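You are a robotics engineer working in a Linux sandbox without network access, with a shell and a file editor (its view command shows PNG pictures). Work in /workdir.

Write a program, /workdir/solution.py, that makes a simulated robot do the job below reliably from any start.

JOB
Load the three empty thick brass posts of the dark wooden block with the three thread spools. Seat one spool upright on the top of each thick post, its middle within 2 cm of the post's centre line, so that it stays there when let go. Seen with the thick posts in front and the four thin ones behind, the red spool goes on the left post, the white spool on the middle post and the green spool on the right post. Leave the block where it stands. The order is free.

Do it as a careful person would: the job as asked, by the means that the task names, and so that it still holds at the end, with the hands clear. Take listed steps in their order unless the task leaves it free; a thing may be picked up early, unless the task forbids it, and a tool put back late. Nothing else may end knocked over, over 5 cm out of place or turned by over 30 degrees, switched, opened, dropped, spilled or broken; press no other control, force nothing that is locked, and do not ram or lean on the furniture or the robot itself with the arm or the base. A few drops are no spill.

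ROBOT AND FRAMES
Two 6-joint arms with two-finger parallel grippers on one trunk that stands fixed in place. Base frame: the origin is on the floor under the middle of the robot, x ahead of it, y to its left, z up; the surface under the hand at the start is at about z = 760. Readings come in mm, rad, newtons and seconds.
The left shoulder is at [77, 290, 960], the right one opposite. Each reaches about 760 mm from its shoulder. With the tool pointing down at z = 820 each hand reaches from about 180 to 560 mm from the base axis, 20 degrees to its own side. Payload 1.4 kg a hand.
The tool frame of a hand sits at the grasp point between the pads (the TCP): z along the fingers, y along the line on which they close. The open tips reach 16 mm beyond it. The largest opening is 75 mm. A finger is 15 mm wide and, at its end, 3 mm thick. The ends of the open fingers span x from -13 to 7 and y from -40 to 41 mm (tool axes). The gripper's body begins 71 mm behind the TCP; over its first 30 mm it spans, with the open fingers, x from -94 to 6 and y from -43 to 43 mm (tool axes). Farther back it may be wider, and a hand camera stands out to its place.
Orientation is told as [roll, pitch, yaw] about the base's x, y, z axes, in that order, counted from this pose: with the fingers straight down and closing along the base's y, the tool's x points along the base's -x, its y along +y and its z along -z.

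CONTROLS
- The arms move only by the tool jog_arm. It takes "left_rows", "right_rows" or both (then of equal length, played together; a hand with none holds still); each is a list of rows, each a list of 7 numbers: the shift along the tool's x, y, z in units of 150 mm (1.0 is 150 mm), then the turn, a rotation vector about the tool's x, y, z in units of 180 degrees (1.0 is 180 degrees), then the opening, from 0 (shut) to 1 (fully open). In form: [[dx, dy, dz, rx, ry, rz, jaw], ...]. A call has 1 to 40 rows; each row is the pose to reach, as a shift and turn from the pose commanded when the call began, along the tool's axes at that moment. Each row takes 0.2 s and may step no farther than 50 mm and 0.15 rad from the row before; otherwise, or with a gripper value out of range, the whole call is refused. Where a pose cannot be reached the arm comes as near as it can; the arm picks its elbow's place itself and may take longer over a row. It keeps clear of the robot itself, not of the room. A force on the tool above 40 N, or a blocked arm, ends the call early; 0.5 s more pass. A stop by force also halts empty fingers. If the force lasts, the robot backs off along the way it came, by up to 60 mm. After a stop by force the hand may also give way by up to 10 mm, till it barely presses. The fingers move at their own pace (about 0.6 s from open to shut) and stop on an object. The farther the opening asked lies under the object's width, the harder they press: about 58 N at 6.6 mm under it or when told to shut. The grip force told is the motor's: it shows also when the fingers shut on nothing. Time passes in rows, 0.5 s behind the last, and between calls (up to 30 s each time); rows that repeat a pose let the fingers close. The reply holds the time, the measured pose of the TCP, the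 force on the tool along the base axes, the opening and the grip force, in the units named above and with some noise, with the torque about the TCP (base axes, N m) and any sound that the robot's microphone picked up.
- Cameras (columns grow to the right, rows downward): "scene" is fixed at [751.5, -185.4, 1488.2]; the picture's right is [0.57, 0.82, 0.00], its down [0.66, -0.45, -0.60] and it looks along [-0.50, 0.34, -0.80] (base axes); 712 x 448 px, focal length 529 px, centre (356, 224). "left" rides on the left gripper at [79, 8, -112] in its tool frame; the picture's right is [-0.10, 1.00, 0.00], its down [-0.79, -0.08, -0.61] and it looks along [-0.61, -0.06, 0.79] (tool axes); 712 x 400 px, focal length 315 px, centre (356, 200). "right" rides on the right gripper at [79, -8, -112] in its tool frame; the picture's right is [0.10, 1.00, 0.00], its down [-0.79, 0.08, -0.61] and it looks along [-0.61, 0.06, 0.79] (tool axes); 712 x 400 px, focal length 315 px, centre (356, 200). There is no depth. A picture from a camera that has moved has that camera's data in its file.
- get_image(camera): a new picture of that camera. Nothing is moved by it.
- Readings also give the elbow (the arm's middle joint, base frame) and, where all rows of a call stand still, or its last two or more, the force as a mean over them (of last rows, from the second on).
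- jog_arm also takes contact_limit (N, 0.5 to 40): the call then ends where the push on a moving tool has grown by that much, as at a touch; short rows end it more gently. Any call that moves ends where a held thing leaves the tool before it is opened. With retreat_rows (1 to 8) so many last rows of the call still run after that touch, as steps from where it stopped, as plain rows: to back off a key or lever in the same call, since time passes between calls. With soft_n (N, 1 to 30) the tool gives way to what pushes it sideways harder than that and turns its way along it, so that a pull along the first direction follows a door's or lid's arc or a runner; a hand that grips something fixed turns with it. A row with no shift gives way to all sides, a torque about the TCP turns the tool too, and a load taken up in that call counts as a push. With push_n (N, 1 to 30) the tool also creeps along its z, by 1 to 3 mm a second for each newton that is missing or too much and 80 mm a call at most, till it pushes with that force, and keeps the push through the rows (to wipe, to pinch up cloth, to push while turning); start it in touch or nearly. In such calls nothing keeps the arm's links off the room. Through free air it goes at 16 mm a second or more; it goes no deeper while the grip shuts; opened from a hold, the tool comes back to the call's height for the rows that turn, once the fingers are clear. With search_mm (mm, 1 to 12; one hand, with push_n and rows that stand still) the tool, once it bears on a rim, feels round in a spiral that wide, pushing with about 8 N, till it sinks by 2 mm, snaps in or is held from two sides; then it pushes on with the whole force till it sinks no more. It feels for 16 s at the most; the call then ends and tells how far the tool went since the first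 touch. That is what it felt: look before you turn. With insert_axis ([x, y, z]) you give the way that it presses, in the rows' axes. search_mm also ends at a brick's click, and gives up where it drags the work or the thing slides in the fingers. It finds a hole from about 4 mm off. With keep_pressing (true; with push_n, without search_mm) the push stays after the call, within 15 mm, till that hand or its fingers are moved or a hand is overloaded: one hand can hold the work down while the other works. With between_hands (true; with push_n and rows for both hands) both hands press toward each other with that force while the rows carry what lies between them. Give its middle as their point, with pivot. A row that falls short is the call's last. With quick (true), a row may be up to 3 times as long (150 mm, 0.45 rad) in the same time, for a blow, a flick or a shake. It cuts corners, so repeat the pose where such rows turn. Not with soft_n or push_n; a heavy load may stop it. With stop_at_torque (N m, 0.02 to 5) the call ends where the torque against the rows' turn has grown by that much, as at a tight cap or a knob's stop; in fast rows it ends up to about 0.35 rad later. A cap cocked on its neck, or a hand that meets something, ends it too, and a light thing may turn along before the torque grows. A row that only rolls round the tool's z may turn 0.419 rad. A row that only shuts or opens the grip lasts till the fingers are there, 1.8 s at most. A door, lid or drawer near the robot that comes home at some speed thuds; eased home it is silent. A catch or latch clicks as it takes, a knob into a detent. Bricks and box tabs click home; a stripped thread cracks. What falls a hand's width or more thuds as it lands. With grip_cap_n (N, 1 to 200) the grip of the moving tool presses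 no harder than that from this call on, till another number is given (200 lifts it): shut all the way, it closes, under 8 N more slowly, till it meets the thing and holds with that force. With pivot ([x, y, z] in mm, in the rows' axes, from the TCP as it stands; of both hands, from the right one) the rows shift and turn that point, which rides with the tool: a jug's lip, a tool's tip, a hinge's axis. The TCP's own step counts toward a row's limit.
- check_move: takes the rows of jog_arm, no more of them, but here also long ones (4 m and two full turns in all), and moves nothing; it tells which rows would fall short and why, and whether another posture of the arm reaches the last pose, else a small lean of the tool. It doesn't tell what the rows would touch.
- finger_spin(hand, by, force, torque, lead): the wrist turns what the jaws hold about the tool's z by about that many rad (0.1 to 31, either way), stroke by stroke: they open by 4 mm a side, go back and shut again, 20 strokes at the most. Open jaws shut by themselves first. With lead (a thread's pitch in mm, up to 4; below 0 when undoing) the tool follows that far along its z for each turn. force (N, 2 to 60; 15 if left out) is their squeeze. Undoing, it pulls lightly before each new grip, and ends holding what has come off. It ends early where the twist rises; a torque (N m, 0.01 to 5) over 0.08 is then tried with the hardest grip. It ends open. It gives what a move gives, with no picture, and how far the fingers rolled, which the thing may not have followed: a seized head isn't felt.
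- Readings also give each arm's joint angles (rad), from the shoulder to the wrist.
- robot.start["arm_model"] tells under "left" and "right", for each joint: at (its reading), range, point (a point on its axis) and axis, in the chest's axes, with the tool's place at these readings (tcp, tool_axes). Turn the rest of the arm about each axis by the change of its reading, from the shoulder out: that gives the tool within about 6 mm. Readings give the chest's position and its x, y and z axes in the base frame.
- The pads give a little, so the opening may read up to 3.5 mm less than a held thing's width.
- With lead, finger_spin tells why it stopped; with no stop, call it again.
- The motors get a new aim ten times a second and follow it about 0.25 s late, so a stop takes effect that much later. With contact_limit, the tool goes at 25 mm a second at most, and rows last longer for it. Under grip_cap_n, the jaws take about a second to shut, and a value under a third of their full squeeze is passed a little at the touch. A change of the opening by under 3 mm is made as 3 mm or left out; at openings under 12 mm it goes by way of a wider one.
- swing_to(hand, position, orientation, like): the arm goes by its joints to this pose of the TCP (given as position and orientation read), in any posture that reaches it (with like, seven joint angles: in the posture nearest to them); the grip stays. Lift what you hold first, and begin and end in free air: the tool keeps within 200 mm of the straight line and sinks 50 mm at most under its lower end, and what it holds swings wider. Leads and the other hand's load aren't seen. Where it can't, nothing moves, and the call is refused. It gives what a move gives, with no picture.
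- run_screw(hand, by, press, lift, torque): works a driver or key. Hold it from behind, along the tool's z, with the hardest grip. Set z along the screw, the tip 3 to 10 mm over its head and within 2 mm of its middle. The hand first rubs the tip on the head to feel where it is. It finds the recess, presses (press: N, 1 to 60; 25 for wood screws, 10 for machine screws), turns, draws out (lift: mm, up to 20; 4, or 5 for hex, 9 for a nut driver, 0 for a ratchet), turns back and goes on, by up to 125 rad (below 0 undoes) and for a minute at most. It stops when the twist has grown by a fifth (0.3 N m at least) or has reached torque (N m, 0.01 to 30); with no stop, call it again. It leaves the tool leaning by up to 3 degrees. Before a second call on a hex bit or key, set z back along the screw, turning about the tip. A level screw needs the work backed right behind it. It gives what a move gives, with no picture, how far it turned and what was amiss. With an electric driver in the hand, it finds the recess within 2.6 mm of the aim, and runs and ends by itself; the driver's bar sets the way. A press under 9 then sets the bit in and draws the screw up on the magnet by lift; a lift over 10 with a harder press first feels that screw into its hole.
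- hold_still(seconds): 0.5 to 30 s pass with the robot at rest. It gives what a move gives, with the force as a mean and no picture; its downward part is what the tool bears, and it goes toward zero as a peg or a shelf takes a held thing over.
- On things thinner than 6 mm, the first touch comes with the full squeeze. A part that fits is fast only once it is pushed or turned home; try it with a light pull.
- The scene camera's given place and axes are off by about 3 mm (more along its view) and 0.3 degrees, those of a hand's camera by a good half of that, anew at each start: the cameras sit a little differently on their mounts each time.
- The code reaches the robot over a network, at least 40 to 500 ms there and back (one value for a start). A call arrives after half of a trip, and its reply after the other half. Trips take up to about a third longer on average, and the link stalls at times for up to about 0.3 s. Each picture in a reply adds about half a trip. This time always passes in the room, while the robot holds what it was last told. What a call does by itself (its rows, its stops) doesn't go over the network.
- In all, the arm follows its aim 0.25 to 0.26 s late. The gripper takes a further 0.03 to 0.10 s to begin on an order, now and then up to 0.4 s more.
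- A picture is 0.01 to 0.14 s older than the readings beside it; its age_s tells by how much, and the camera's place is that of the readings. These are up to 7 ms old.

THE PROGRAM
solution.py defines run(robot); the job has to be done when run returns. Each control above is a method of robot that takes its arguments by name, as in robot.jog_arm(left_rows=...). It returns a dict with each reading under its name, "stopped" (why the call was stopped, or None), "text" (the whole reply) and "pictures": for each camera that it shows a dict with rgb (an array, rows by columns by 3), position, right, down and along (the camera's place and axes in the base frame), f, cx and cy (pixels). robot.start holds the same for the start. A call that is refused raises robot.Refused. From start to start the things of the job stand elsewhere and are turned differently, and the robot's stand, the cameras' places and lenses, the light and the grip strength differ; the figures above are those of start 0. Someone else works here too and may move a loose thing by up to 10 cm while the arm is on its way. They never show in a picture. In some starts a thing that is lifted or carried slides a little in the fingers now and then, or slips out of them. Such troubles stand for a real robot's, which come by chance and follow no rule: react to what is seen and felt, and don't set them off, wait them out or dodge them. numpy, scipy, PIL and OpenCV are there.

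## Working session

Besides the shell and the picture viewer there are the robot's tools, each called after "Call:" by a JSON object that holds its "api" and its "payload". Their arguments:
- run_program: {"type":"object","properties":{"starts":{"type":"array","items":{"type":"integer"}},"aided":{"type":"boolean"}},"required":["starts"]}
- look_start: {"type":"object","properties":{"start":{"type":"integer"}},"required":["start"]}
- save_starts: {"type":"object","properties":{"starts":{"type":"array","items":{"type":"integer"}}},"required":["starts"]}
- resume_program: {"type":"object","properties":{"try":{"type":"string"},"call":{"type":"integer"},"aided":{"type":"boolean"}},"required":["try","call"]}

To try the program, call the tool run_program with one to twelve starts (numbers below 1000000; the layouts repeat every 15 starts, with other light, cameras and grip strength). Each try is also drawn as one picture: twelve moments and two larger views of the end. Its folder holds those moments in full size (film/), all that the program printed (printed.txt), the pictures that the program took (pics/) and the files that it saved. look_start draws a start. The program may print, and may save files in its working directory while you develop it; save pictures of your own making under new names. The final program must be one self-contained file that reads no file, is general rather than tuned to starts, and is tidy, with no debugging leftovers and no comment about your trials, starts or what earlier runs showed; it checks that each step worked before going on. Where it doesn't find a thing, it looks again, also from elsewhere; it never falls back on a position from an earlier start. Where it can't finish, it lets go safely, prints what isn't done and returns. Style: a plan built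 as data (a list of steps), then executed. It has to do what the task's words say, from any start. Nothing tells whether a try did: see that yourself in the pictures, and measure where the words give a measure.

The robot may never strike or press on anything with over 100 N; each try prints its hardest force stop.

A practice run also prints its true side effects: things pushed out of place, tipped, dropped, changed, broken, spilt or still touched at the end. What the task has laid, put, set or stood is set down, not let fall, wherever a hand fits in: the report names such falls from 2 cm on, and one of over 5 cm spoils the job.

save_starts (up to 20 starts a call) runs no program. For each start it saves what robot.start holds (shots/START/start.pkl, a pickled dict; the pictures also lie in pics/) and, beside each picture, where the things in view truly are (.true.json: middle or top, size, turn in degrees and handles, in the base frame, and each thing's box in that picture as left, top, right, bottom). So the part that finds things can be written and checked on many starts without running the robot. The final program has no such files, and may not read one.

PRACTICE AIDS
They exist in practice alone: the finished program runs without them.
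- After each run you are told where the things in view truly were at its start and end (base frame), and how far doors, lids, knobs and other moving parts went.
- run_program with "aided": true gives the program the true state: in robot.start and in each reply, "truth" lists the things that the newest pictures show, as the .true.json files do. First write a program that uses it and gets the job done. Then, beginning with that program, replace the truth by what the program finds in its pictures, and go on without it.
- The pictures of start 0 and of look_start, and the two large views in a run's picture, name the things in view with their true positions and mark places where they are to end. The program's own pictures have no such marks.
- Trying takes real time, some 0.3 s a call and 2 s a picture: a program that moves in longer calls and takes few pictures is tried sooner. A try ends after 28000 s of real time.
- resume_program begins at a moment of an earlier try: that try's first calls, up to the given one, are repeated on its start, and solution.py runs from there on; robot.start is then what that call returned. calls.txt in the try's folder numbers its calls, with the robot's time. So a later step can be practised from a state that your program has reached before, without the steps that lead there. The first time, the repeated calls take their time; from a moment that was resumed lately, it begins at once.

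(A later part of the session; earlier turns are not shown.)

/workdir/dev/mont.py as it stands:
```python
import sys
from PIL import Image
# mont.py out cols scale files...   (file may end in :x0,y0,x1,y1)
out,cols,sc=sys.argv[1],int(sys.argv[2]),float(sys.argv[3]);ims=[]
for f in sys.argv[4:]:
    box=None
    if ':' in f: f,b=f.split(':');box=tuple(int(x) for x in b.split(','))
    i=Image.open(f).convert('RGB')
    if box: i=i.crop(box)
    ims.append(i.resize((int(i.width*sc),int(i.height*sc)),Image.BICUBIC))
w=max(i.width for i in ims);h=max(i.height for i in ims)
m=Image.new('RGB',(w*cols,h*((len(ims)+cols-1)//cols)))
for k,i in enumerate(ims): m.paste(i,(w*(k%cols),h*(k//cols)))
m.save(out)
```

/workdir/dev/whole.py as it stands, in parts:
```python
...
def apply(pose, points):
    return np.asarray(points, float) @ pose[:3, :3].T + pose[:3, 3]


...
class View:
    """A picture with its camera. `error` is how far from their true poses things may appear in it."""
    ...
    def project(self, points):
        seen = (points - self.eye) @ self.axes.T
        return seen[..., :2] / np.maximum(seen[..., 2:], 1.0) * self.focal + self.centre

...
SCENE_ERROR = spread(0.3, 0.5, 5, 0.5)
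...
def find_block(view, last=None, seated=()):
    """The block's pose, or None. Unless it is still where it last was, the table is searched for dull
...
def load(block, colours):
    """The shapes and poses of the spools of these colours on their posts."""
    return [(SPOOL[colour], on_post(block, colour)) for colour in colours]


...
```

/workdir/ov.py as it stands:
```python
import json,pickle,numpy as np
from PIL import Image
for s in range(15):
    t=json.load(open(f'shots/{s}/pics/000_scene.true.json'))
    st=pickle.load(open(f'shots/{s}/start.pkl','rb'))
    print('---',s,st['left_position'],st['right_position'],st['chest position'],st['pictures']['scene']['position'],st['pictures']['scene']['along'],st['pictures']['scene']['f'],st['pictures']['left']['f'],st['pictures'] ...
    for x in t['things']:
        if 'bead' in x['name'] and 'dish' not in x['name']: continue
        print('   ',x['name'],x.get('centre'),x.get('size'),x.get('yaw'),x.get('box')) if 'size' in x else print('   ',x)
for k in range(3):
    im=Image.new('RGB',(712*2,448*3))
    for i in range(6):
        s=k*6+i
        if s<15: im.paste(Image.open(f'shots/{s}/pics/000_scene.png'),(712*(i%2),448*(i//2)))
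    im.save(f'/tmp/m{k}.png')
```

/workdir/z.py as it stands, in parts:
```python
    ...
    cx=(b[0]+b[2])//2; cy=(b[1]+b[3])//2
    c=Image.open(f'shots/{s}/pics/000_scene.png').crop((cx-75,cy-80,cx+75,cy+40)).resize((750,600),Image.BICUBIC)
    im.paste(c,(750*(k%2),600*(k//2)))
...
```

Call:
{"api": "run_program", "payload": {"starts": [200,201,202,203,204,205,206,207], "aided": false}}

```text
start 200: the program ran to its end; ended at 137 s after 107 calls; force stops 0; side effects: none; picture: runs/020_start200/film.png
truly, at the start (base frame, mm): thread spool middle [408.0, 62.0, 781.0], turned -145.0 degrees; stick pin stand middle [502.0, -88.0, 780.0], turned -90.0 degrees; thread spool middle [386.0, -68.0, 781.0], turned 134.0 degrees; thread spool middle [392.0, -175.0, 781.0], turned -71.0 degrees; spray bottle trigger middle [432.0, 458.0, 985.0], turned to -0.0 degrees (shut 0.0, open 20.0); spray bottle middle [450.0, 490.0, 895.0], turned 60.0 degrees; sponge middle [400.0, 350.0, 776.0]; glass bead middle [514.0, -220.0, 770.0], turned 11.0 degrees; glass bead middle [512.0, -233.0, 768.0], turned -90.0 degrees; glass bead middle [513.0, -202.0, 768.0], turned -90.0 degrees; glass bead middle [523.0, -210.0, 770.0], turned 69.0 degrees; bead dish middle [525.0, -225.0, 770.0], turned -90.0 degrees; glass bead middle [527.0, -252.0, 770.0], turned -55.0 degrees; glass bead middle [531.0, -198.0, 768.0], turned -90.0 degrees; glass bead middle [531.0, -239.0, 768.0], turned -90.0 degrees; glass bead middle [534.0, -217.0, 768.0], turned -90.0 degrees
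truly, at the end (base frame, mm): thread spool middle [492.0, -47.0, 817.0], turned -154.0 degrees; stick pin stand middle [502.0, -88.0, 780.0], turned -90.0 degrees; thread spool middle [493.0, -88.0, 817.0], turned 128.0 degrees; thread spool middle [492.0, -129.0, 817.0], turned -64.0 degrees; spray bottle trigger middle [432.0, 458.0, 985.0], turned to -0.0 degrees (shut 0.0, open 20.0); sponge middle [400.0, 350.0, 776.0]; spray bottle middle [450.0, 490.0, 895.0], turned 60.0 degrees; glass bead middle [512.0, -233.0, 768.0], turned -90.0 degrees; glass bead middle [514.0, -220.0, 770.0], turned 11.0 degrees; glass bead middle [513.0, -202.0, 768.0], turned -90.0 degrees; glass bead middle [527.0, -252.0, 770.0], turned -55.0 degrees; glass bead middle [523.0, -210.0, 770.0], turned 69.0 degrees; bead dish middle [525.0, -225.0, 770.0], turned -90.0 degrees; glass bead middle [531.0, -239.0, 768.0], turned -90.0 degrees; glass bead middle [534.0, -217.0, 768.0], turned -90.0 degrees; rubber stamp middle [495.0, 121.0, 774.0], turned -87.0 degrees
truly, parts that move: spray bottle trigger turns from 0 (shut) to 20 (open) degrees: -0 at the start, -0 to -0 on the way, -0 at the end
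Setback: the white spool is no longer where it was.
All three spools are seated.

start 201: the program ran to its end; ended at 145 s after 98 calls; force stops 0; side effects: none; picture: runs/020_start201/film.png
truly, at the start (base frame, mm): thread spool middle [299.0, 36.0, 781.0], turned 31.0 degrees; stick pin stand middle [452.0, -88.0, 780.0], turned -90.0 degrees; thread spool middle [328.0, -51.0, 781.0], turned 149.0 degrees; thread spool middle [328.0, -97.0, 781.0], turned 175.0 degrees; rubber stamp middle [449.0, 73.0, 774.0], turned -98.0 degrees; rubber stamp middle [445.0, 121.0, 774.0], turned -87.0 degrees; glass bead middle [464.0, -220.0, 770.0], turned 11.0 degrees; glass bead middle [463.0, -202.0, 768.0], turned -90.0 degrees; glass bead middle [462.0, -233.0, 768.0], turned -90.0 degrees; rubber stamp middle [445.0, 25.0, 774.0], turned -84.0 degrees; glass bead middle [473.0, -210.0, 770.0], turned 69.0 degrees; bead dish middle [475.0, -225.0, 770.0], turned -90.0 degrees; glass bead middle [477.0, -252.0, 770.0], turned -55.0 degrees; glass bead middle [481.0, -198.0, 768.0], turned -90.0 degrees; glass bead middle [481.0, -239.0, 768.0], turned -90.0 degrees; glass bead middle [484.0, -217.0, 768.0], turned -90.0 degrees
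truly, at the end (base frame, mm): thread spool middle [441.0, -45.0, 817.0], turned 37.0 degrees; stick pin stand middle [452.0, -88.0, 780.0], turned -90.0 degrees; thread spool middle [440.0, -87.0, 817.0], turned -166.0 degrees; thread spool middle [441.0, -131.0, 817.0], turned 174.0 degrees; spray bottle trigger middle [382.0, 458.0, 985.0], turned to -0.0 degrees (shut 0.0, open 20.0); sponge middle [350.0, 350.0, 776.0]; spray bottle middle [400.0, 490.0, 895.0], turned 60.0 degrees; glass bead middle [462.0, -233.0, 768.0], turned -90.0 degrees; glass bead middle [464.0, -220.0, 770.0], turned 11.0 degrees; glass bead middle [477.0, -252.0, 770.0], turned -55.0 degrees; glass bead middle [463.0, -202.0, 768.0], turned -90.0 degrees; glass bead middle [473.0, -210.0, 770.0], turned 69.0 degrees; glass bead middle [481.0, -239.0, 768.0], turned -90.0 degrees; bead dish middle [475.0, -225.0, 770.0], turned -90.0 degrees; glass bead middle [484.0, -217.0, 768.0], turned -90.0 degrees; glass bead middle [494.0, -239.0, 770.0], turned 38.0 degrees
truly, parts that move: spray bottle trigger turns from 0 (shut) to 20 (open) degrees: -0 at the start, -0 to -0 on the way, -0 at the end
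All three spools are seated.

start 202: the program ran to its end; ended at 139 s after 94 calls; force stops 0; side effects: none; picture: runs/020_start202/film.png
truly, at the start (base frame, mm): thread spool middle [331.0, 91.0, 781.0], turned -115.0 degrees; stick pin stand middle [452.0, 12.0, 780.0], turned -90.0 degrees; thread spool middle [346.0, 23.0, 781.0], turned -78.0 degrees; thread spool middle [355.0, -54.0, 781.0], turned -150.0 degrees; glass bead middle [464.0, -120.0, 770.0], turned 11.0 degrees; glass bead middle [462.0, -133.0, 768.0], turned -90.0 degrees; glass bead middle [463.0, -102.0, 768.0], turned -90.0 degrees; glass bead middle [473.0, -110.0, 770.0], turned 69.0 degrees; bead dish middle [475.0, -125.0, 770.0], turned -90.0 degrees; glass bead middle [477.0, -152.0, 770.0], turned -55.0 degrees; rubber stamp middle [445.0, 125.0, 774.0], turned -84.0 degrees; glass bead middle [481.0, -98.0, 768.0], turned -90.0 degrees; glass bead middle [481.0, -139.0, 768.0], turned -90.0 degrees; glass bead middle [484.0, -117.0, 768.0], turned -90.0 degrees; rubber stamp middle [449.0, 173.0, 774.0], turned -98.0 degrees; glass bead middle [492.0, -104.0, 768.0], turned -90.0 degrees
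truly, at the end (base frame, mm): thread spool middle [441.0, 53.0, 817.0], turned -119.0 degrees; stick pin stand middle [452.0, 12.0, 780.0], turned -90.0 degrees; thread spool middle [441.0, 11.0, 817.0], turned -101.0 degrees; thread spool middle [442.0, -29.0, 817.0], turned -146.0 degrees; sponge middle [350.0, 450.0, 776.0]; rubber stamp middle [445.0, 221.0, 774.0], turned -87.0 degrees; tassel chain middle [457.0, -356.0, 764.0], turned to 0.0 degrees (shut 0.0, open 75.0); tassel chain middle [461.0, -347.0, 764.0], turned to 0.0 degrees (shut 0.0, open 75.0); rubber stamp middle [449.0, 173.0, 774.0], turned -98.0 degrees; tassel chain middle [459.0, -365.0, 764.0], turned to 0.0 degrees (shut 0.0, open 75.0); tassel chain middle [455.0, -376.0, 764.0], turned to 0.0 degrees (shut 0.0, open 75.0); tassel chain middle [457.0, -385.0, 764.0], turned to 0.0 degrees (shut 0.0, open 75.0); tassel chain middle [458.0, -395.0, 764.0], turned to 0.0 degrees (shut 0.0, open 75.0); tassel chain middle [476.0, -357.0, 764.0], turned to 0.0 degrees (shut 0.0, open 75.0); tassel chain middle [455.0, -404.0, 764.0], turned to 0.0 degrees (shut 0.0, open 75.0); tassel chain middle [479.0, -348.0, 764.0], turned to 0.0 degrees (shut 0.0, open 75.0)
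truly, parts that move: tassel chain turns from 0 (shut) to 75 (open) degrees: 0 at the start, 0 to 0 on the way, 0 at the end; tassel chain turns from 0 (shut) to 75 (open) degrees: 0 at the start, 0 to 0 on the way, 0 at the end; tassel chain turns from 0 (shut) to 75 (open) degrees: 0 at the start, 0 to 0 on the way, 0 at the end; tassel chain turns from 0 (shut) to 75 (open) degrees: 0 at the start, 0 to 0 on the way, 0 at the end; tassel chain turns from 0 (shut) to 75 (open) degrees: 0 at the start, 0 to 0 on the way, 0 at the end; tassel chain turns from 0 (shut) to 75 (open) degrees: 0 at the start, 0 to 0 on the way, 0 at the end; tassel chain turns from 0 (shut) to 75 (open) degrees: 0 at the start, 0 to 0 on the way, 0 at the end; tassel chain turns from 0 (shut) to 75 (open) degrees: 0 at the start, 0 to 0 on the way, 0 at the end
All three spools are seated.

start 203: the program ran to its end; ended at 129 s after 95 calls; force stops 0; side effects: none; picture: runs/020_start203/film.png
truly, at the start (base frame, mm): thread spool middle [387.0, 52.0, 781.0], turned 111.0 degrees; stick pin stand middle [502.0, -38.0, 780.0], turned -90.0 degrees; thread spool middle [387.0, -68.0, 781.0], turned 10.0 degrees; thread spool middle [362.0, -161.0, 781.0], turned 179.0 degrees; spray bottle trigger middle [432.0, 508.0, 985.0], turned to -0.0 degrees (shut 0.0, open 20.0); glass bead middle [512.0, -183.0, 768.0], turned -90.0 degrees; glass bead middle [514.0, -170.0, 770.0], turned 11.0 degrees; glass bead middle [513.0, -152.0, 768.0], turned -90.0 degrees; sponge middle [400.0, 400.0, 776.0]; spray bottle middle [450.0, 540.0, 895.0], turned 60.0 degrees; glass bead middle [527.0, -202.0, 770.0], turned -55.0 degrees; glass bead middle [523.0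, -160.0, 770.0], turned 69.0 degrees; bead dish middle [525.0, -175.0, 770.0], turned -90.0 degrees; glass bead middle [531.0, -189.0, 768.0], turned -90.0 degrees; glass bead middle [534.0, -167.0, 768.0], turned -90.0 degrees; glass bead middle [531.0, -148.0, 768.0], turned -90.0 degrees
truly, at the end (base frame, mm): thread spool middle [492.0, 4.0, 817.0], turned 98.0 degrees; stick pin stand middle [502.0, -38.0, 780.0], turned -90.0 degrees; thread spool middle [491.0, -37.0, 817.0], turned 9.0 degrees; thread spool middle [492.0, -80.0, 817.0], turned 172.0 degrees; sponge middle [400.0, 400.0, 776.0]; spray bottle trigger middle [432.0, 508.0, 985.0], turned to -0.0 degrees (shut 0.0, open 20.0); rubber stamp middle [495.0, 171.0, 774.0], turned -87.0 degrees; spray bottle middle [450.0, 540.0, 895.0], turned 60.0 degrees; glass bead middle [512.0, -183.0, 768.0], turned -90.0 degrees; tassel chain middle [511.0, -397.0, 764.0], turned to 0.0 degrees (shut 0.0, open 75.0); tassel chain middle [507.0, -406.0, 764.0], turned to 0.0 degrees (shut 0.0, open 75.0); glass bead middle [514.0, -170.0, 770.0], turned 11.0 degrees; glass bead middle [527.0, -202.0, 770.0], turned -55.0 degrees; tassel chain middle [509.0, -415.0, 764.0], turned to 0.0 degrees (shut 0.0, open 75.0); tassel chain middle [505.0, -426.0, 764.0], turned to 0.0 degrees (shut 0.0, open 75.0); card blank middle [538.0, -295.0, 760.0], turned -88.0 degrees
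truly, parts that move: spray bottle trigger turns from 0 (shut) to 20 (open) degrees: -0 at the start, -0 to -0 on the way, -0 at the end; tassel chain turns from 0 (shut) to 75 (open) degrees: 0 at the start, 0 to 0 on the way, 0 at the end; tassel chain turns from 0 (shut) to 75 (open) degrees: 0 at the start, 0 to 0 on the way, 0 at the end; tassel chain turns from 0 (shut) to 75 (open) degrees: 0 at the start, 0 to 0 on the way, 0 at the end; tassel chain turns from 0 (shut) to 75 (open) degrees: 0 at the start, 0 to 0 on the way, 0 at the end
All three spools are seated.

start 204: the program ran to its end; ended at 120 s after 92 calls; force stops 0; side effects: none; picture: runs/020_start204/film.png
truly, at the start (base frame, mm): thread spool middle [397.0, -10.0, 781.0], turned 146.0 degrees; stick pin stand middle [502.0, -88.0, 780.0], turned -90.0 degrees; thread spool middle [380.0, -128.0, 781.0], turned -74.0 degrees; thread spool middle [369.0, -188.0, 781.0], turned -154.0 degrees; spray bottle middle [450.0, 490.0, 895.0], turned 60.0 degrees; sponge middle [400.0, 350.0, 776.0]; glass bead middle [512.0, -233.0, 768.0], turned -90.0 degrees; glass bead middle [514.0, -220.0, 770.0], turned 11.0 degrees; glass bead middle [513.0, -202.0, 768.0], turned -90.0 degrees; glass bead middle [523.0, -210.0, 770.0], turned 69.0 degrees; bead dish middle [525.0, -225.0, 770.0], turned -90.0 degrees; glass bead middle [527.0, -252.0, 770.0], turned -55.0 degrees; glass bead middle [531.0, -239.0, 768.0], turned -90.0 degrees; glass bead middle [531.0, -198.0, 768.0], turned -90.0 degrees; glass bead middle [534.0, -217.0, 768.0], turned -90.0 degrees; glass bead middle [544.0, -239.0, 770.0], turned 38.0 degrees
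truly, at the end (base frame, mm): thread spool middle [491.0, -46.0, 817.0], turned 140.0 degrees; stick pin stand middle [502.0, -88.0, 780.0], turned -90.0 degrees; thread spool middle [491.0, -88.0, 817.0], turned -52.0 degrees; thread spool middle [491.0, -130.0, 817.0], turned -148.0 degrees; spray bottle trigger middle [432.0, 458.0, 985.0], turned to -0.0 degrees (shut 0.0, open 20.0); sponge middle [400.0, 350.0, 776.0]; spray bottle middle [450.0, 490.0, 895.0], turned 60.0 degrees; glass bead middle [512.0, -233.0, 768.0], turned -90.0 degrees; glass bead middle [514.0, -220.0, 770.0], turned 11.0 degrees; glass bead middle [513.0, -202.0, 768.0], turned -90.0 degrees; glass bead middle [527.0, -252.0, 770.0], turned -55.0 degrees; glass bead middle [523.0, -210.0, 770.0], turned 69.0 degrees; bead dish middle [525.0, -225.0, 770.0], turned -90.0 degrees; glass bead middle [531.0, -239.0, 768.0], turned -90.0 degrees; glass bead middle [534.0, -217.0, 768.0], turned -90.0 degrees; glass bead middle [531.0, -198.0, 768.0], turned -90.0 degrees
truly, parts that move: spray bottle trigger turns from 0 (shut) to 20 (open) degrees: -0 at the start, -0 to -0 on the way, -0 at the end
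All three spools are seated.

start 205: the program ran to its end; ended at 137 s after 114 calls; force stops 0; side effects: none; picture: runs/020_start205/film.png
truly, at the start (base frame, mm): thread spool middle [377.0, -13.0, 781.0], turned 57.0 degrees; stick pin stand middle [502.0, -88.0, 780.0], turned -90.0 degrees; thread spool middle [406.0, -85.0, 781.0], turned 66.0 degrees; thread spool middle [415.0, -195.0, 781.0], turned -164.0 degrees; rubber stamp middle [495.0, 25.0, 774.0], turned -84.0 degrees; rubber stamp middle [499.0, 73.0, 774.0], turned -98.0 degrees; rubber stamp middle [495.0, 121.0, 774.0], turned -87.0 degrees; glass bead middle [512.0, -232.0, 768.0], turned -90.0 degrees; glass bead middle [514.0, -220.0, 770.0], turned 11.0 degrees; glass bead middle [513.0, -202.0, 768.0], turned -90.0 degrees; glass bead middle [523.0, -210.0, 770.0], turned 69.0 degrees; glass bead middle [527.0, -252.0, 770.0], turned -55.0 degrees; bead dish middle [525.0, -225.0, 770.0], turned -90.0 degrees; glass bead middle [531.0, -239.0, 768.0], turned -90.0 degrees; glass bead middle [534.0, -217.0, 768.0], turned -90.0 degrees; glass bead middle [531.0, -198.0, 768.0], turned -90.0 degrees
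truly, at the end (base frame, mm): thread spool middle [491.0, -47.0, 817.0], turned 33.0 degrees; stick pin stand middle [502.0, -88.0, 780.0], turned -90.0 degrees; thread spool middle [491.0, -90.0, 817.0], turned 46.0 degrees; thread spool middle [492.0, -130.0, 817.0], turned -168.0 degrees; spray bottle trigger middle [432.0, 458.0, 985.0], turned to -0.0 degrees (shut 0.0, open 20.0); sponge middle [400.0, 350.0, 776.0]; spray bottle middle [450.0, 490.0, 895.0], turned 60.0 degrees; glass bead middle [512.0, -232.0, 768.0], turned -90.0 degrees; glass bead middle [514.0, -220.0, 770.0], turned 11.0 degrees; glass bead middle [513.0, -202.0, 768.0], turned -90.0 degrees; glass bead middle [527.0, -252.0, 770.0], turned -55.0 degrees; glass bead middle [523.0, -210.0, 770.0], turned 69.0 degrees; bead dish middle [525.0, -225.0, 770.0], turned -90.0 degrees; glass bead middle [531.0, -239.0, 768.0], turned -90.0 degrees; glass bead middle [534.0, -217.0, 768.0], turned -90.0 degrees; rubber stamp middle [495.0, 121.0, 774.0], turned -87.0 degrees
truly, parts that move: spray bottle trigger turns from 0 (shut) to 20 (open) degrees: -0 at the start, -0 to -0 on the way, -0 at the end
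All three spools are seated.

start 206: the program ran to its end; ended at 148 s after 93 calls; force stops 0; side effects: none; picture: runs/020_start206/film.png
truly, at the start (base frame, mm): thread spool middle [480.0, 26.0, 781.0], turned -89.0 degrees; stick pin stand middle [552.0, 12.0, 780.0], turned -90.0 degrees; thread spool middle [459.0, -50.0, 781.0], turned -147.0 degrees; thread spool middle [467.0, -122.0, 781.0], turned -108.0 degrees; rubber stamp middle [545.0, 125.0, 774.0], turned -84.0 degrees; rubber stamp middle [549.0, 173.0, 774.0], turned -98.0 degrees; rubber stamp middle [545.0, 221.0, 774.0], turned -87.0 degrees; glass bead middle [562.0, -133.0, 768.0], turned -90.0 degrees; glass bead middle [564.0, -120.0, 770.0], turned 11.0 degrees; glass bead middle [563.0, -102.0, 768.0], turned -90.0 degrees; glass bead middle [573.0, -110.0, 770.0], turned 69.0 degrees; bead dish middle [575.0, -125.0, 770.0], turned -90.0 degrees; glass bead middle [577.0, -152.0, 770.0], turned -55.0 degrees; glass bead middle [581.0, -139.0, 768.0], turned -90.0 degrees; glass bead middle [581.0, -98.0, 768.0], turned -90.0 degrees; glass bead middle [584.0, -117.0, 768.0], turned -90.0 degrees
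truly, at the end (base frame, mm): thread spool middle [541.0, 55.0, 817.0], turned -143.0 degrees; stick pin stand middle [552.0, 12.0, 780.0], turned -90.0 degrees; thread spool middle [542.0, 12.0, 817.0], turned -158.0 degrees; thread spool middle [542.0, -30.0, 817.0], turned -116.0 degrees; sponge middle [450.0, 450.0, 776.0]; spray bottle trigger middle [482.0, 558.0, 985.0], turned to -0.0 degrees (shut 0.0, open 20.0); rubber stamp middle [545.0, 221.0, 774.0], turned -87.0 degrees; rubber stamp middle [549.0, 173.0, 774.0], turned -98.0 degrees; tassel chain middle [557.0, -356.0, 764.0], turned to 0.0 degrees (shut 0.0, open 75.0); tassel chain middle [561.0, -347.0, 764.0], turned to 0.0 degrees (shut 0.0, open 75.0); tassel chain middle [555.0, -376.0, 764.0], turned to 0.0 degrees (shut 0.0, open 75.0); tassel chain middle [559.0, -365.0, 764.0], turned to 0.0 degrees (shut 0.0, open 75.0); tassel chain middle [557.0, -385.0, 764.0], turned to 0.0 degrees (shut 0.0, open 75.0); tassel chain middle [555.0, -404.0, 764.0], turned to 0.0 degrees (shut 0.0, open 75.0); tassel chain middle [558.0, -395.0, 764.0], turned to 0.0 degrees (shut 0.0, open 75.0); clasp swivel middle [521.0, -471.0, 761.0], turned to 0.0 degrees (shut 0.0, open 360.0)
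truly, parts that move: tassel chain turns from 0 (shut) to 75 (open) degrees: 0 at the start, 0 to 0 on the way, 0 at the end; tassel chain turns from 0 (shut) to 75 (open) degrees: 0 at the start, 0 to 0 on the way, 0 at the end; tassel chain turns from 0 (shut) to 75 (open) degrees: 0 at the start, 0 to 0 on the way, 0 at the end; tassel chain turns from 0 (shut) to 75 (open) degrees: 0 at the start, 0 to 0 on the way, 0 at the end; tassel chain turns from 0 (shut) to 75 (open) degrees: 0 at the start, 0 to 0 on the way, 0 at the end; tassel chain turns from 0 (shut) to 75 (open) degrees: 0 at the start, 0 to 0 on the way, 0 at the end; tassel chain turns from 0 (shut) to 75 (open) degrees: 0 at the start, 0 to 0 on the way, 0 at the end; clasp swivel turns from 0 (shut) to 360 (open) degrees: 0 at the start, 0 to 0 on the way, 0 at the end
All three spools are seated.

start 207: the program ran to its end; ended at 188 s after 122 calls; force stops 0; side effects: none; picture: runs/020_start207/film.png
truly, at the start (base frame, mm): thread spool middle [386.0, -2.0, 781.0], turned 176.0 degrees; stick pin stand middle [502.0, -88.0, 780.0], turned -90.0 degrees; thread spool middle [407.0, -83.0, 781.0], turned 23.0 degrees; thread spool middle [393.0, -152.0, 781.0], turned -118.0 degrees; glass bead middle [512.0, -233.0, 768.0], turned -90.0 degrees; glass bead middle [514.0, -220.0, 770.0], turned 11.0 degrees; glass bead middle [513.0, -202.0, 768.0], turned -90.0 degrees; glass bead middle [523.0, -210.0, 770.0], turned 69.0 degrees; glass bead middle [527.0, -252.0, 770.0], turned -55.0 degrees; bead dish middle [525.0, -225.0, 770.0], turned -90.0 degrees; glass bead middle [531.0, -239.0, 768.0], turned -90.0 degrees; glass bead middle [531.0, -198.0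, 768.0], turned -90.0 degrees; glass bead middle [534.0, -217.0, 768.0], turned -90.0 degrees; rubber stamp middle [499.0, 73.0, 774.0], turned -98.0 degrees; rubber stamp middle [495.0, 121.0, 774.0], turned -87.0 degrees; rubber stamp middle [495.0, 25.0, 774.0], turned -84.0 degrees
truly, at the end (base frame, mm): thread spool middle [491.0, -46.0, 817.0], turned 179.0 degrees; stick pin stand middle [502.0, -88.0, 780.0], turned -90.0 degrees; thread spool middle [490.0, -88.0, 817.0], turned 2.0 degrees; thread spool middle [491.0, -129.0, 817.0], turned -120.0 degrees; spray bottle trigger middle [432.0, 458.0, 985.0], turned to -0.0 degrees (shut 0.0, open 20.0); sponge middle [400.0, 350.0, 776.0]; spray bottle middle [450.0, 490.0, 895.0], turned 60.0 degrees; glass bead middle [512.0, -233.0, 768.0], turned -90.0 degrees; glass bead middle [514.0, -220.0, 770.0], turned 11.0 degrees; glass bead middle [513.0, -202.0, 768.0], turned -90.0 degrees; glass bead middle [527.0, -252.0, 770.0], turned -55.0 degrees; glass bead middle [523.0, -210.0, 770.0], turned 69.0 degrees; bead dish middle [525.0, -225.0, 770.0], turned -90.0 degrees; glass bead middle [531.0, -239.0, 768.0], turned -90.0 degrees; rubber stamp middle [495.0, 121.0, 774.0], turned -87.0 degrees; glass bead middle [534.0, -217.0, 768.0], turned -90.0 degrees
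truly, parts that move: spray bottle trigger turns from 0 (shut) to 20 (open) degrees: -0 at the start, -0 to -0 on the way, -0 at the end
Setback: the white spool is no longer where it was.
Setback: the white spool is no longer where it was.
All three spools are seated.
```

```bash
cd /workdir; cat > dev/ends.py <<'E'
import sys,glob,json;sys.path.insert(0,'dev')
from whole import *
from PIL import Image,ImageDraw
tiles=[]
for run in sys.argv[1:]:
    f=sorted(glob.glob(run+'/pics/*_scene.png'))[-1]
    def view(f):
        p=json.load(open(f.replace('.png','.json')));p['rgb']=np.array(Image.open(f).convert('RGB'));return View(p,SCENE_ERROR)
    v=view(run+'/pics/000_scene.png');b=find_block(v)
    if b is None: b=find_block(view(sorted(glob.glob(run+'/pics/*_scene.png'))[1]))
    c=v.project(apply(b,(0,0,35))).astype(int)
    im=Image.open(f).convert('RGB').crop((c[0]-70,c[1]-50,c[0]+70,c[1]+50)).resize((336,240),Image.BICUBIC)
    ImageDraw.Draw(im).text((4,4),run.split('start')[1],fill=(255,255,255));tiles.append(np.array(im))
while len(tiles)%4: tiles.append(tiles[0]*0)
Image.fromarray(np.vstack([np.hstack(tiles[i:i+4]) for i in range(0,len(tiles),4)])).save('pics/ends.png')
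E
python3 dev/ends.py runs/020_start*; ls runs/020_start207/pics | grep png | head -16 | tr '\n' ' '; cat runs/020_start207/pics/000_scene.json | head -c 400
```

```text
000_left.png 000_right.png 000_scene.png 003_scene.png 006_scene.png 008_scene.png 011_scene.png 012_right.png 015_right.png 019_right.png 022_scene.png 025_scene.png 026_left.png 029_left.png 033_left.png 039_left.png {"position": [737.1, 121.9, 1482.1], "right": [-0.478, 0.8784, 0.0], "down": [0.6876, 0.3742, -0.6222], "along": [-0.5466, -0.2974, -0.7828], "f": 615.4, "cx": 356.0, "cy": 224.0, "age_s": 0.076}
```

View /workdir/pics/ends.png

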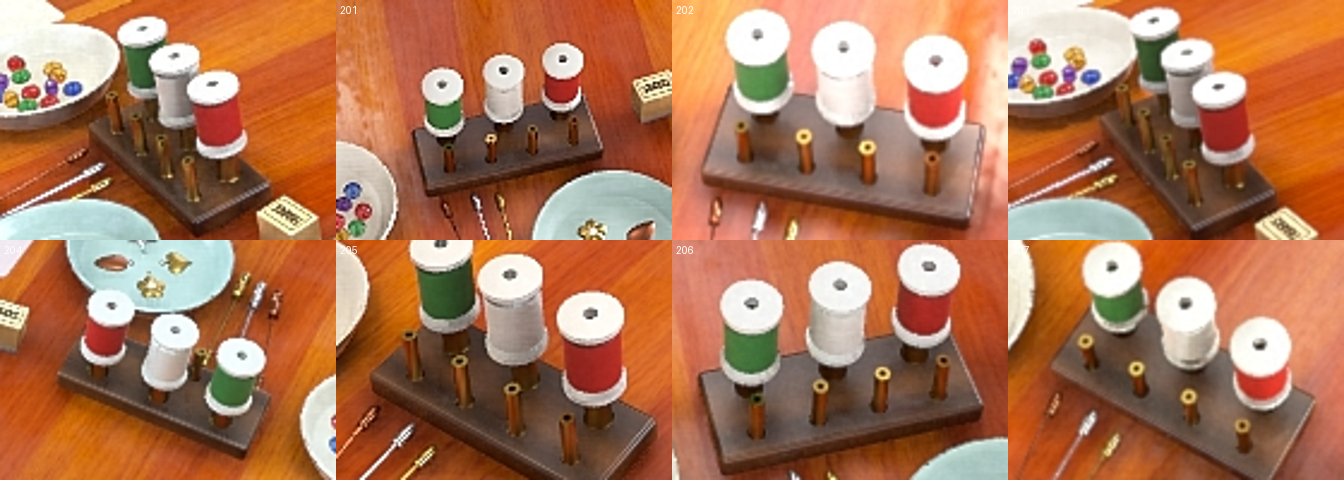

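```bash
cd /workdir; r=runs/020_start207/pics; python3 dev/mont.py pics/m.png 3 1.2 $r/003_scene.png:200,200,556,400 $r/006_scene.png:200,200,556,400 $r/022_scene.png:200,200,556,400 $r/012_right.png:178,60,534,260 $r/015_right.png:178,60,534,260 $r/019_right.png:178,60,534,260; cat dev/replay.py | head -40
```

```text
import sys,pickle,numpy as np,os
sys.path.insert(0,'dev')
import whole
from whole import *
from ov import load,view_of
np.set_printoptions(precision=1,suppress=True,linewidth=200)
def sequences(runs):
    S=[]
    for run in runs:
        cur=None
        for e in load(run):
            if e['tag']!='seat' or not e['truth']: continue
            col=e['others'][0][0]
            if e['stage'] in (None,'hovering'): cur=[]; S.append((run[5:],col,cur))
            b=[t for t in e['truth'] if 'stand' in t['name']]
            tr=None
            if b:
                B=frame(np.array(b[0]['centre'])-[0,0,20],turn(UP*(b[0]['yaw']+90)*DEG))@frame((-0.45,-0.3,0))
                mid=apply(e['spool'],MIDDLE)
                c=[apply(inverse(on_post(B,col)),t['centre']) for t in e['truth'] if t['name']=='thread spool']
                c=[p for p in c if np.linalg.norm(p-mid)<9]
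                if c: tr=c[0]
            v=view_of(e)[0]; side=min(e['arms'],key=lambda s:e['arms'][s][1]); P,w=e['arms'][side]
            for f in fingers(w): v.mask(apply(P,f))
            v.blind=cv2.dilate(v.blind,np.ones((7,7),np.uint8))
            g=e['others'][0][1]
            v0=view_of(e)[0]; sp=v0.fit(SPOOL[col],g,g,spread(1,1,1,1)).pose
            if len(cur)<7: cur.append(dict(e=e,v=v,tr=tr,spool=sp,others=[(SPOOL[c],p) for c,p in e['others']]))
    return S
def evaluate(S,track,label,verbose=False):
    rows=[];hov=[];qs=[]
    for run,col,seq in S:
        poses=track(col,seq); errs=[]
        for f,m in zip(seq,poses):
            if f['tr'] is None: continue
            P=inverse(on_post(m.pose,col)); s=P@f['spool']; d=unit((s[:3,3]-apply(P,f['v'].eye))*(1,1,0))
            er=apply(s,MIDDLE)-f['tr']; errs.append([er@d,er@np.cross(UP,d),er[2],np.degrees(np.arctan2(d[1],d[0]))])
        if len(errs)<3: continue
        errs=np.array(errs); rows.append(errs[2:].mean(0)); hov.append(errs[0]); qs.append(min(m.quality for m in poses))
        if verbose: print(run,col,'hdg %.0f'%errs[0,3],'along',errs[:,0],'across',errs[:,1].mean().round(1),'z',errs[2:,2].mean().round(1),'q %.2f'%qs[-1])
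```

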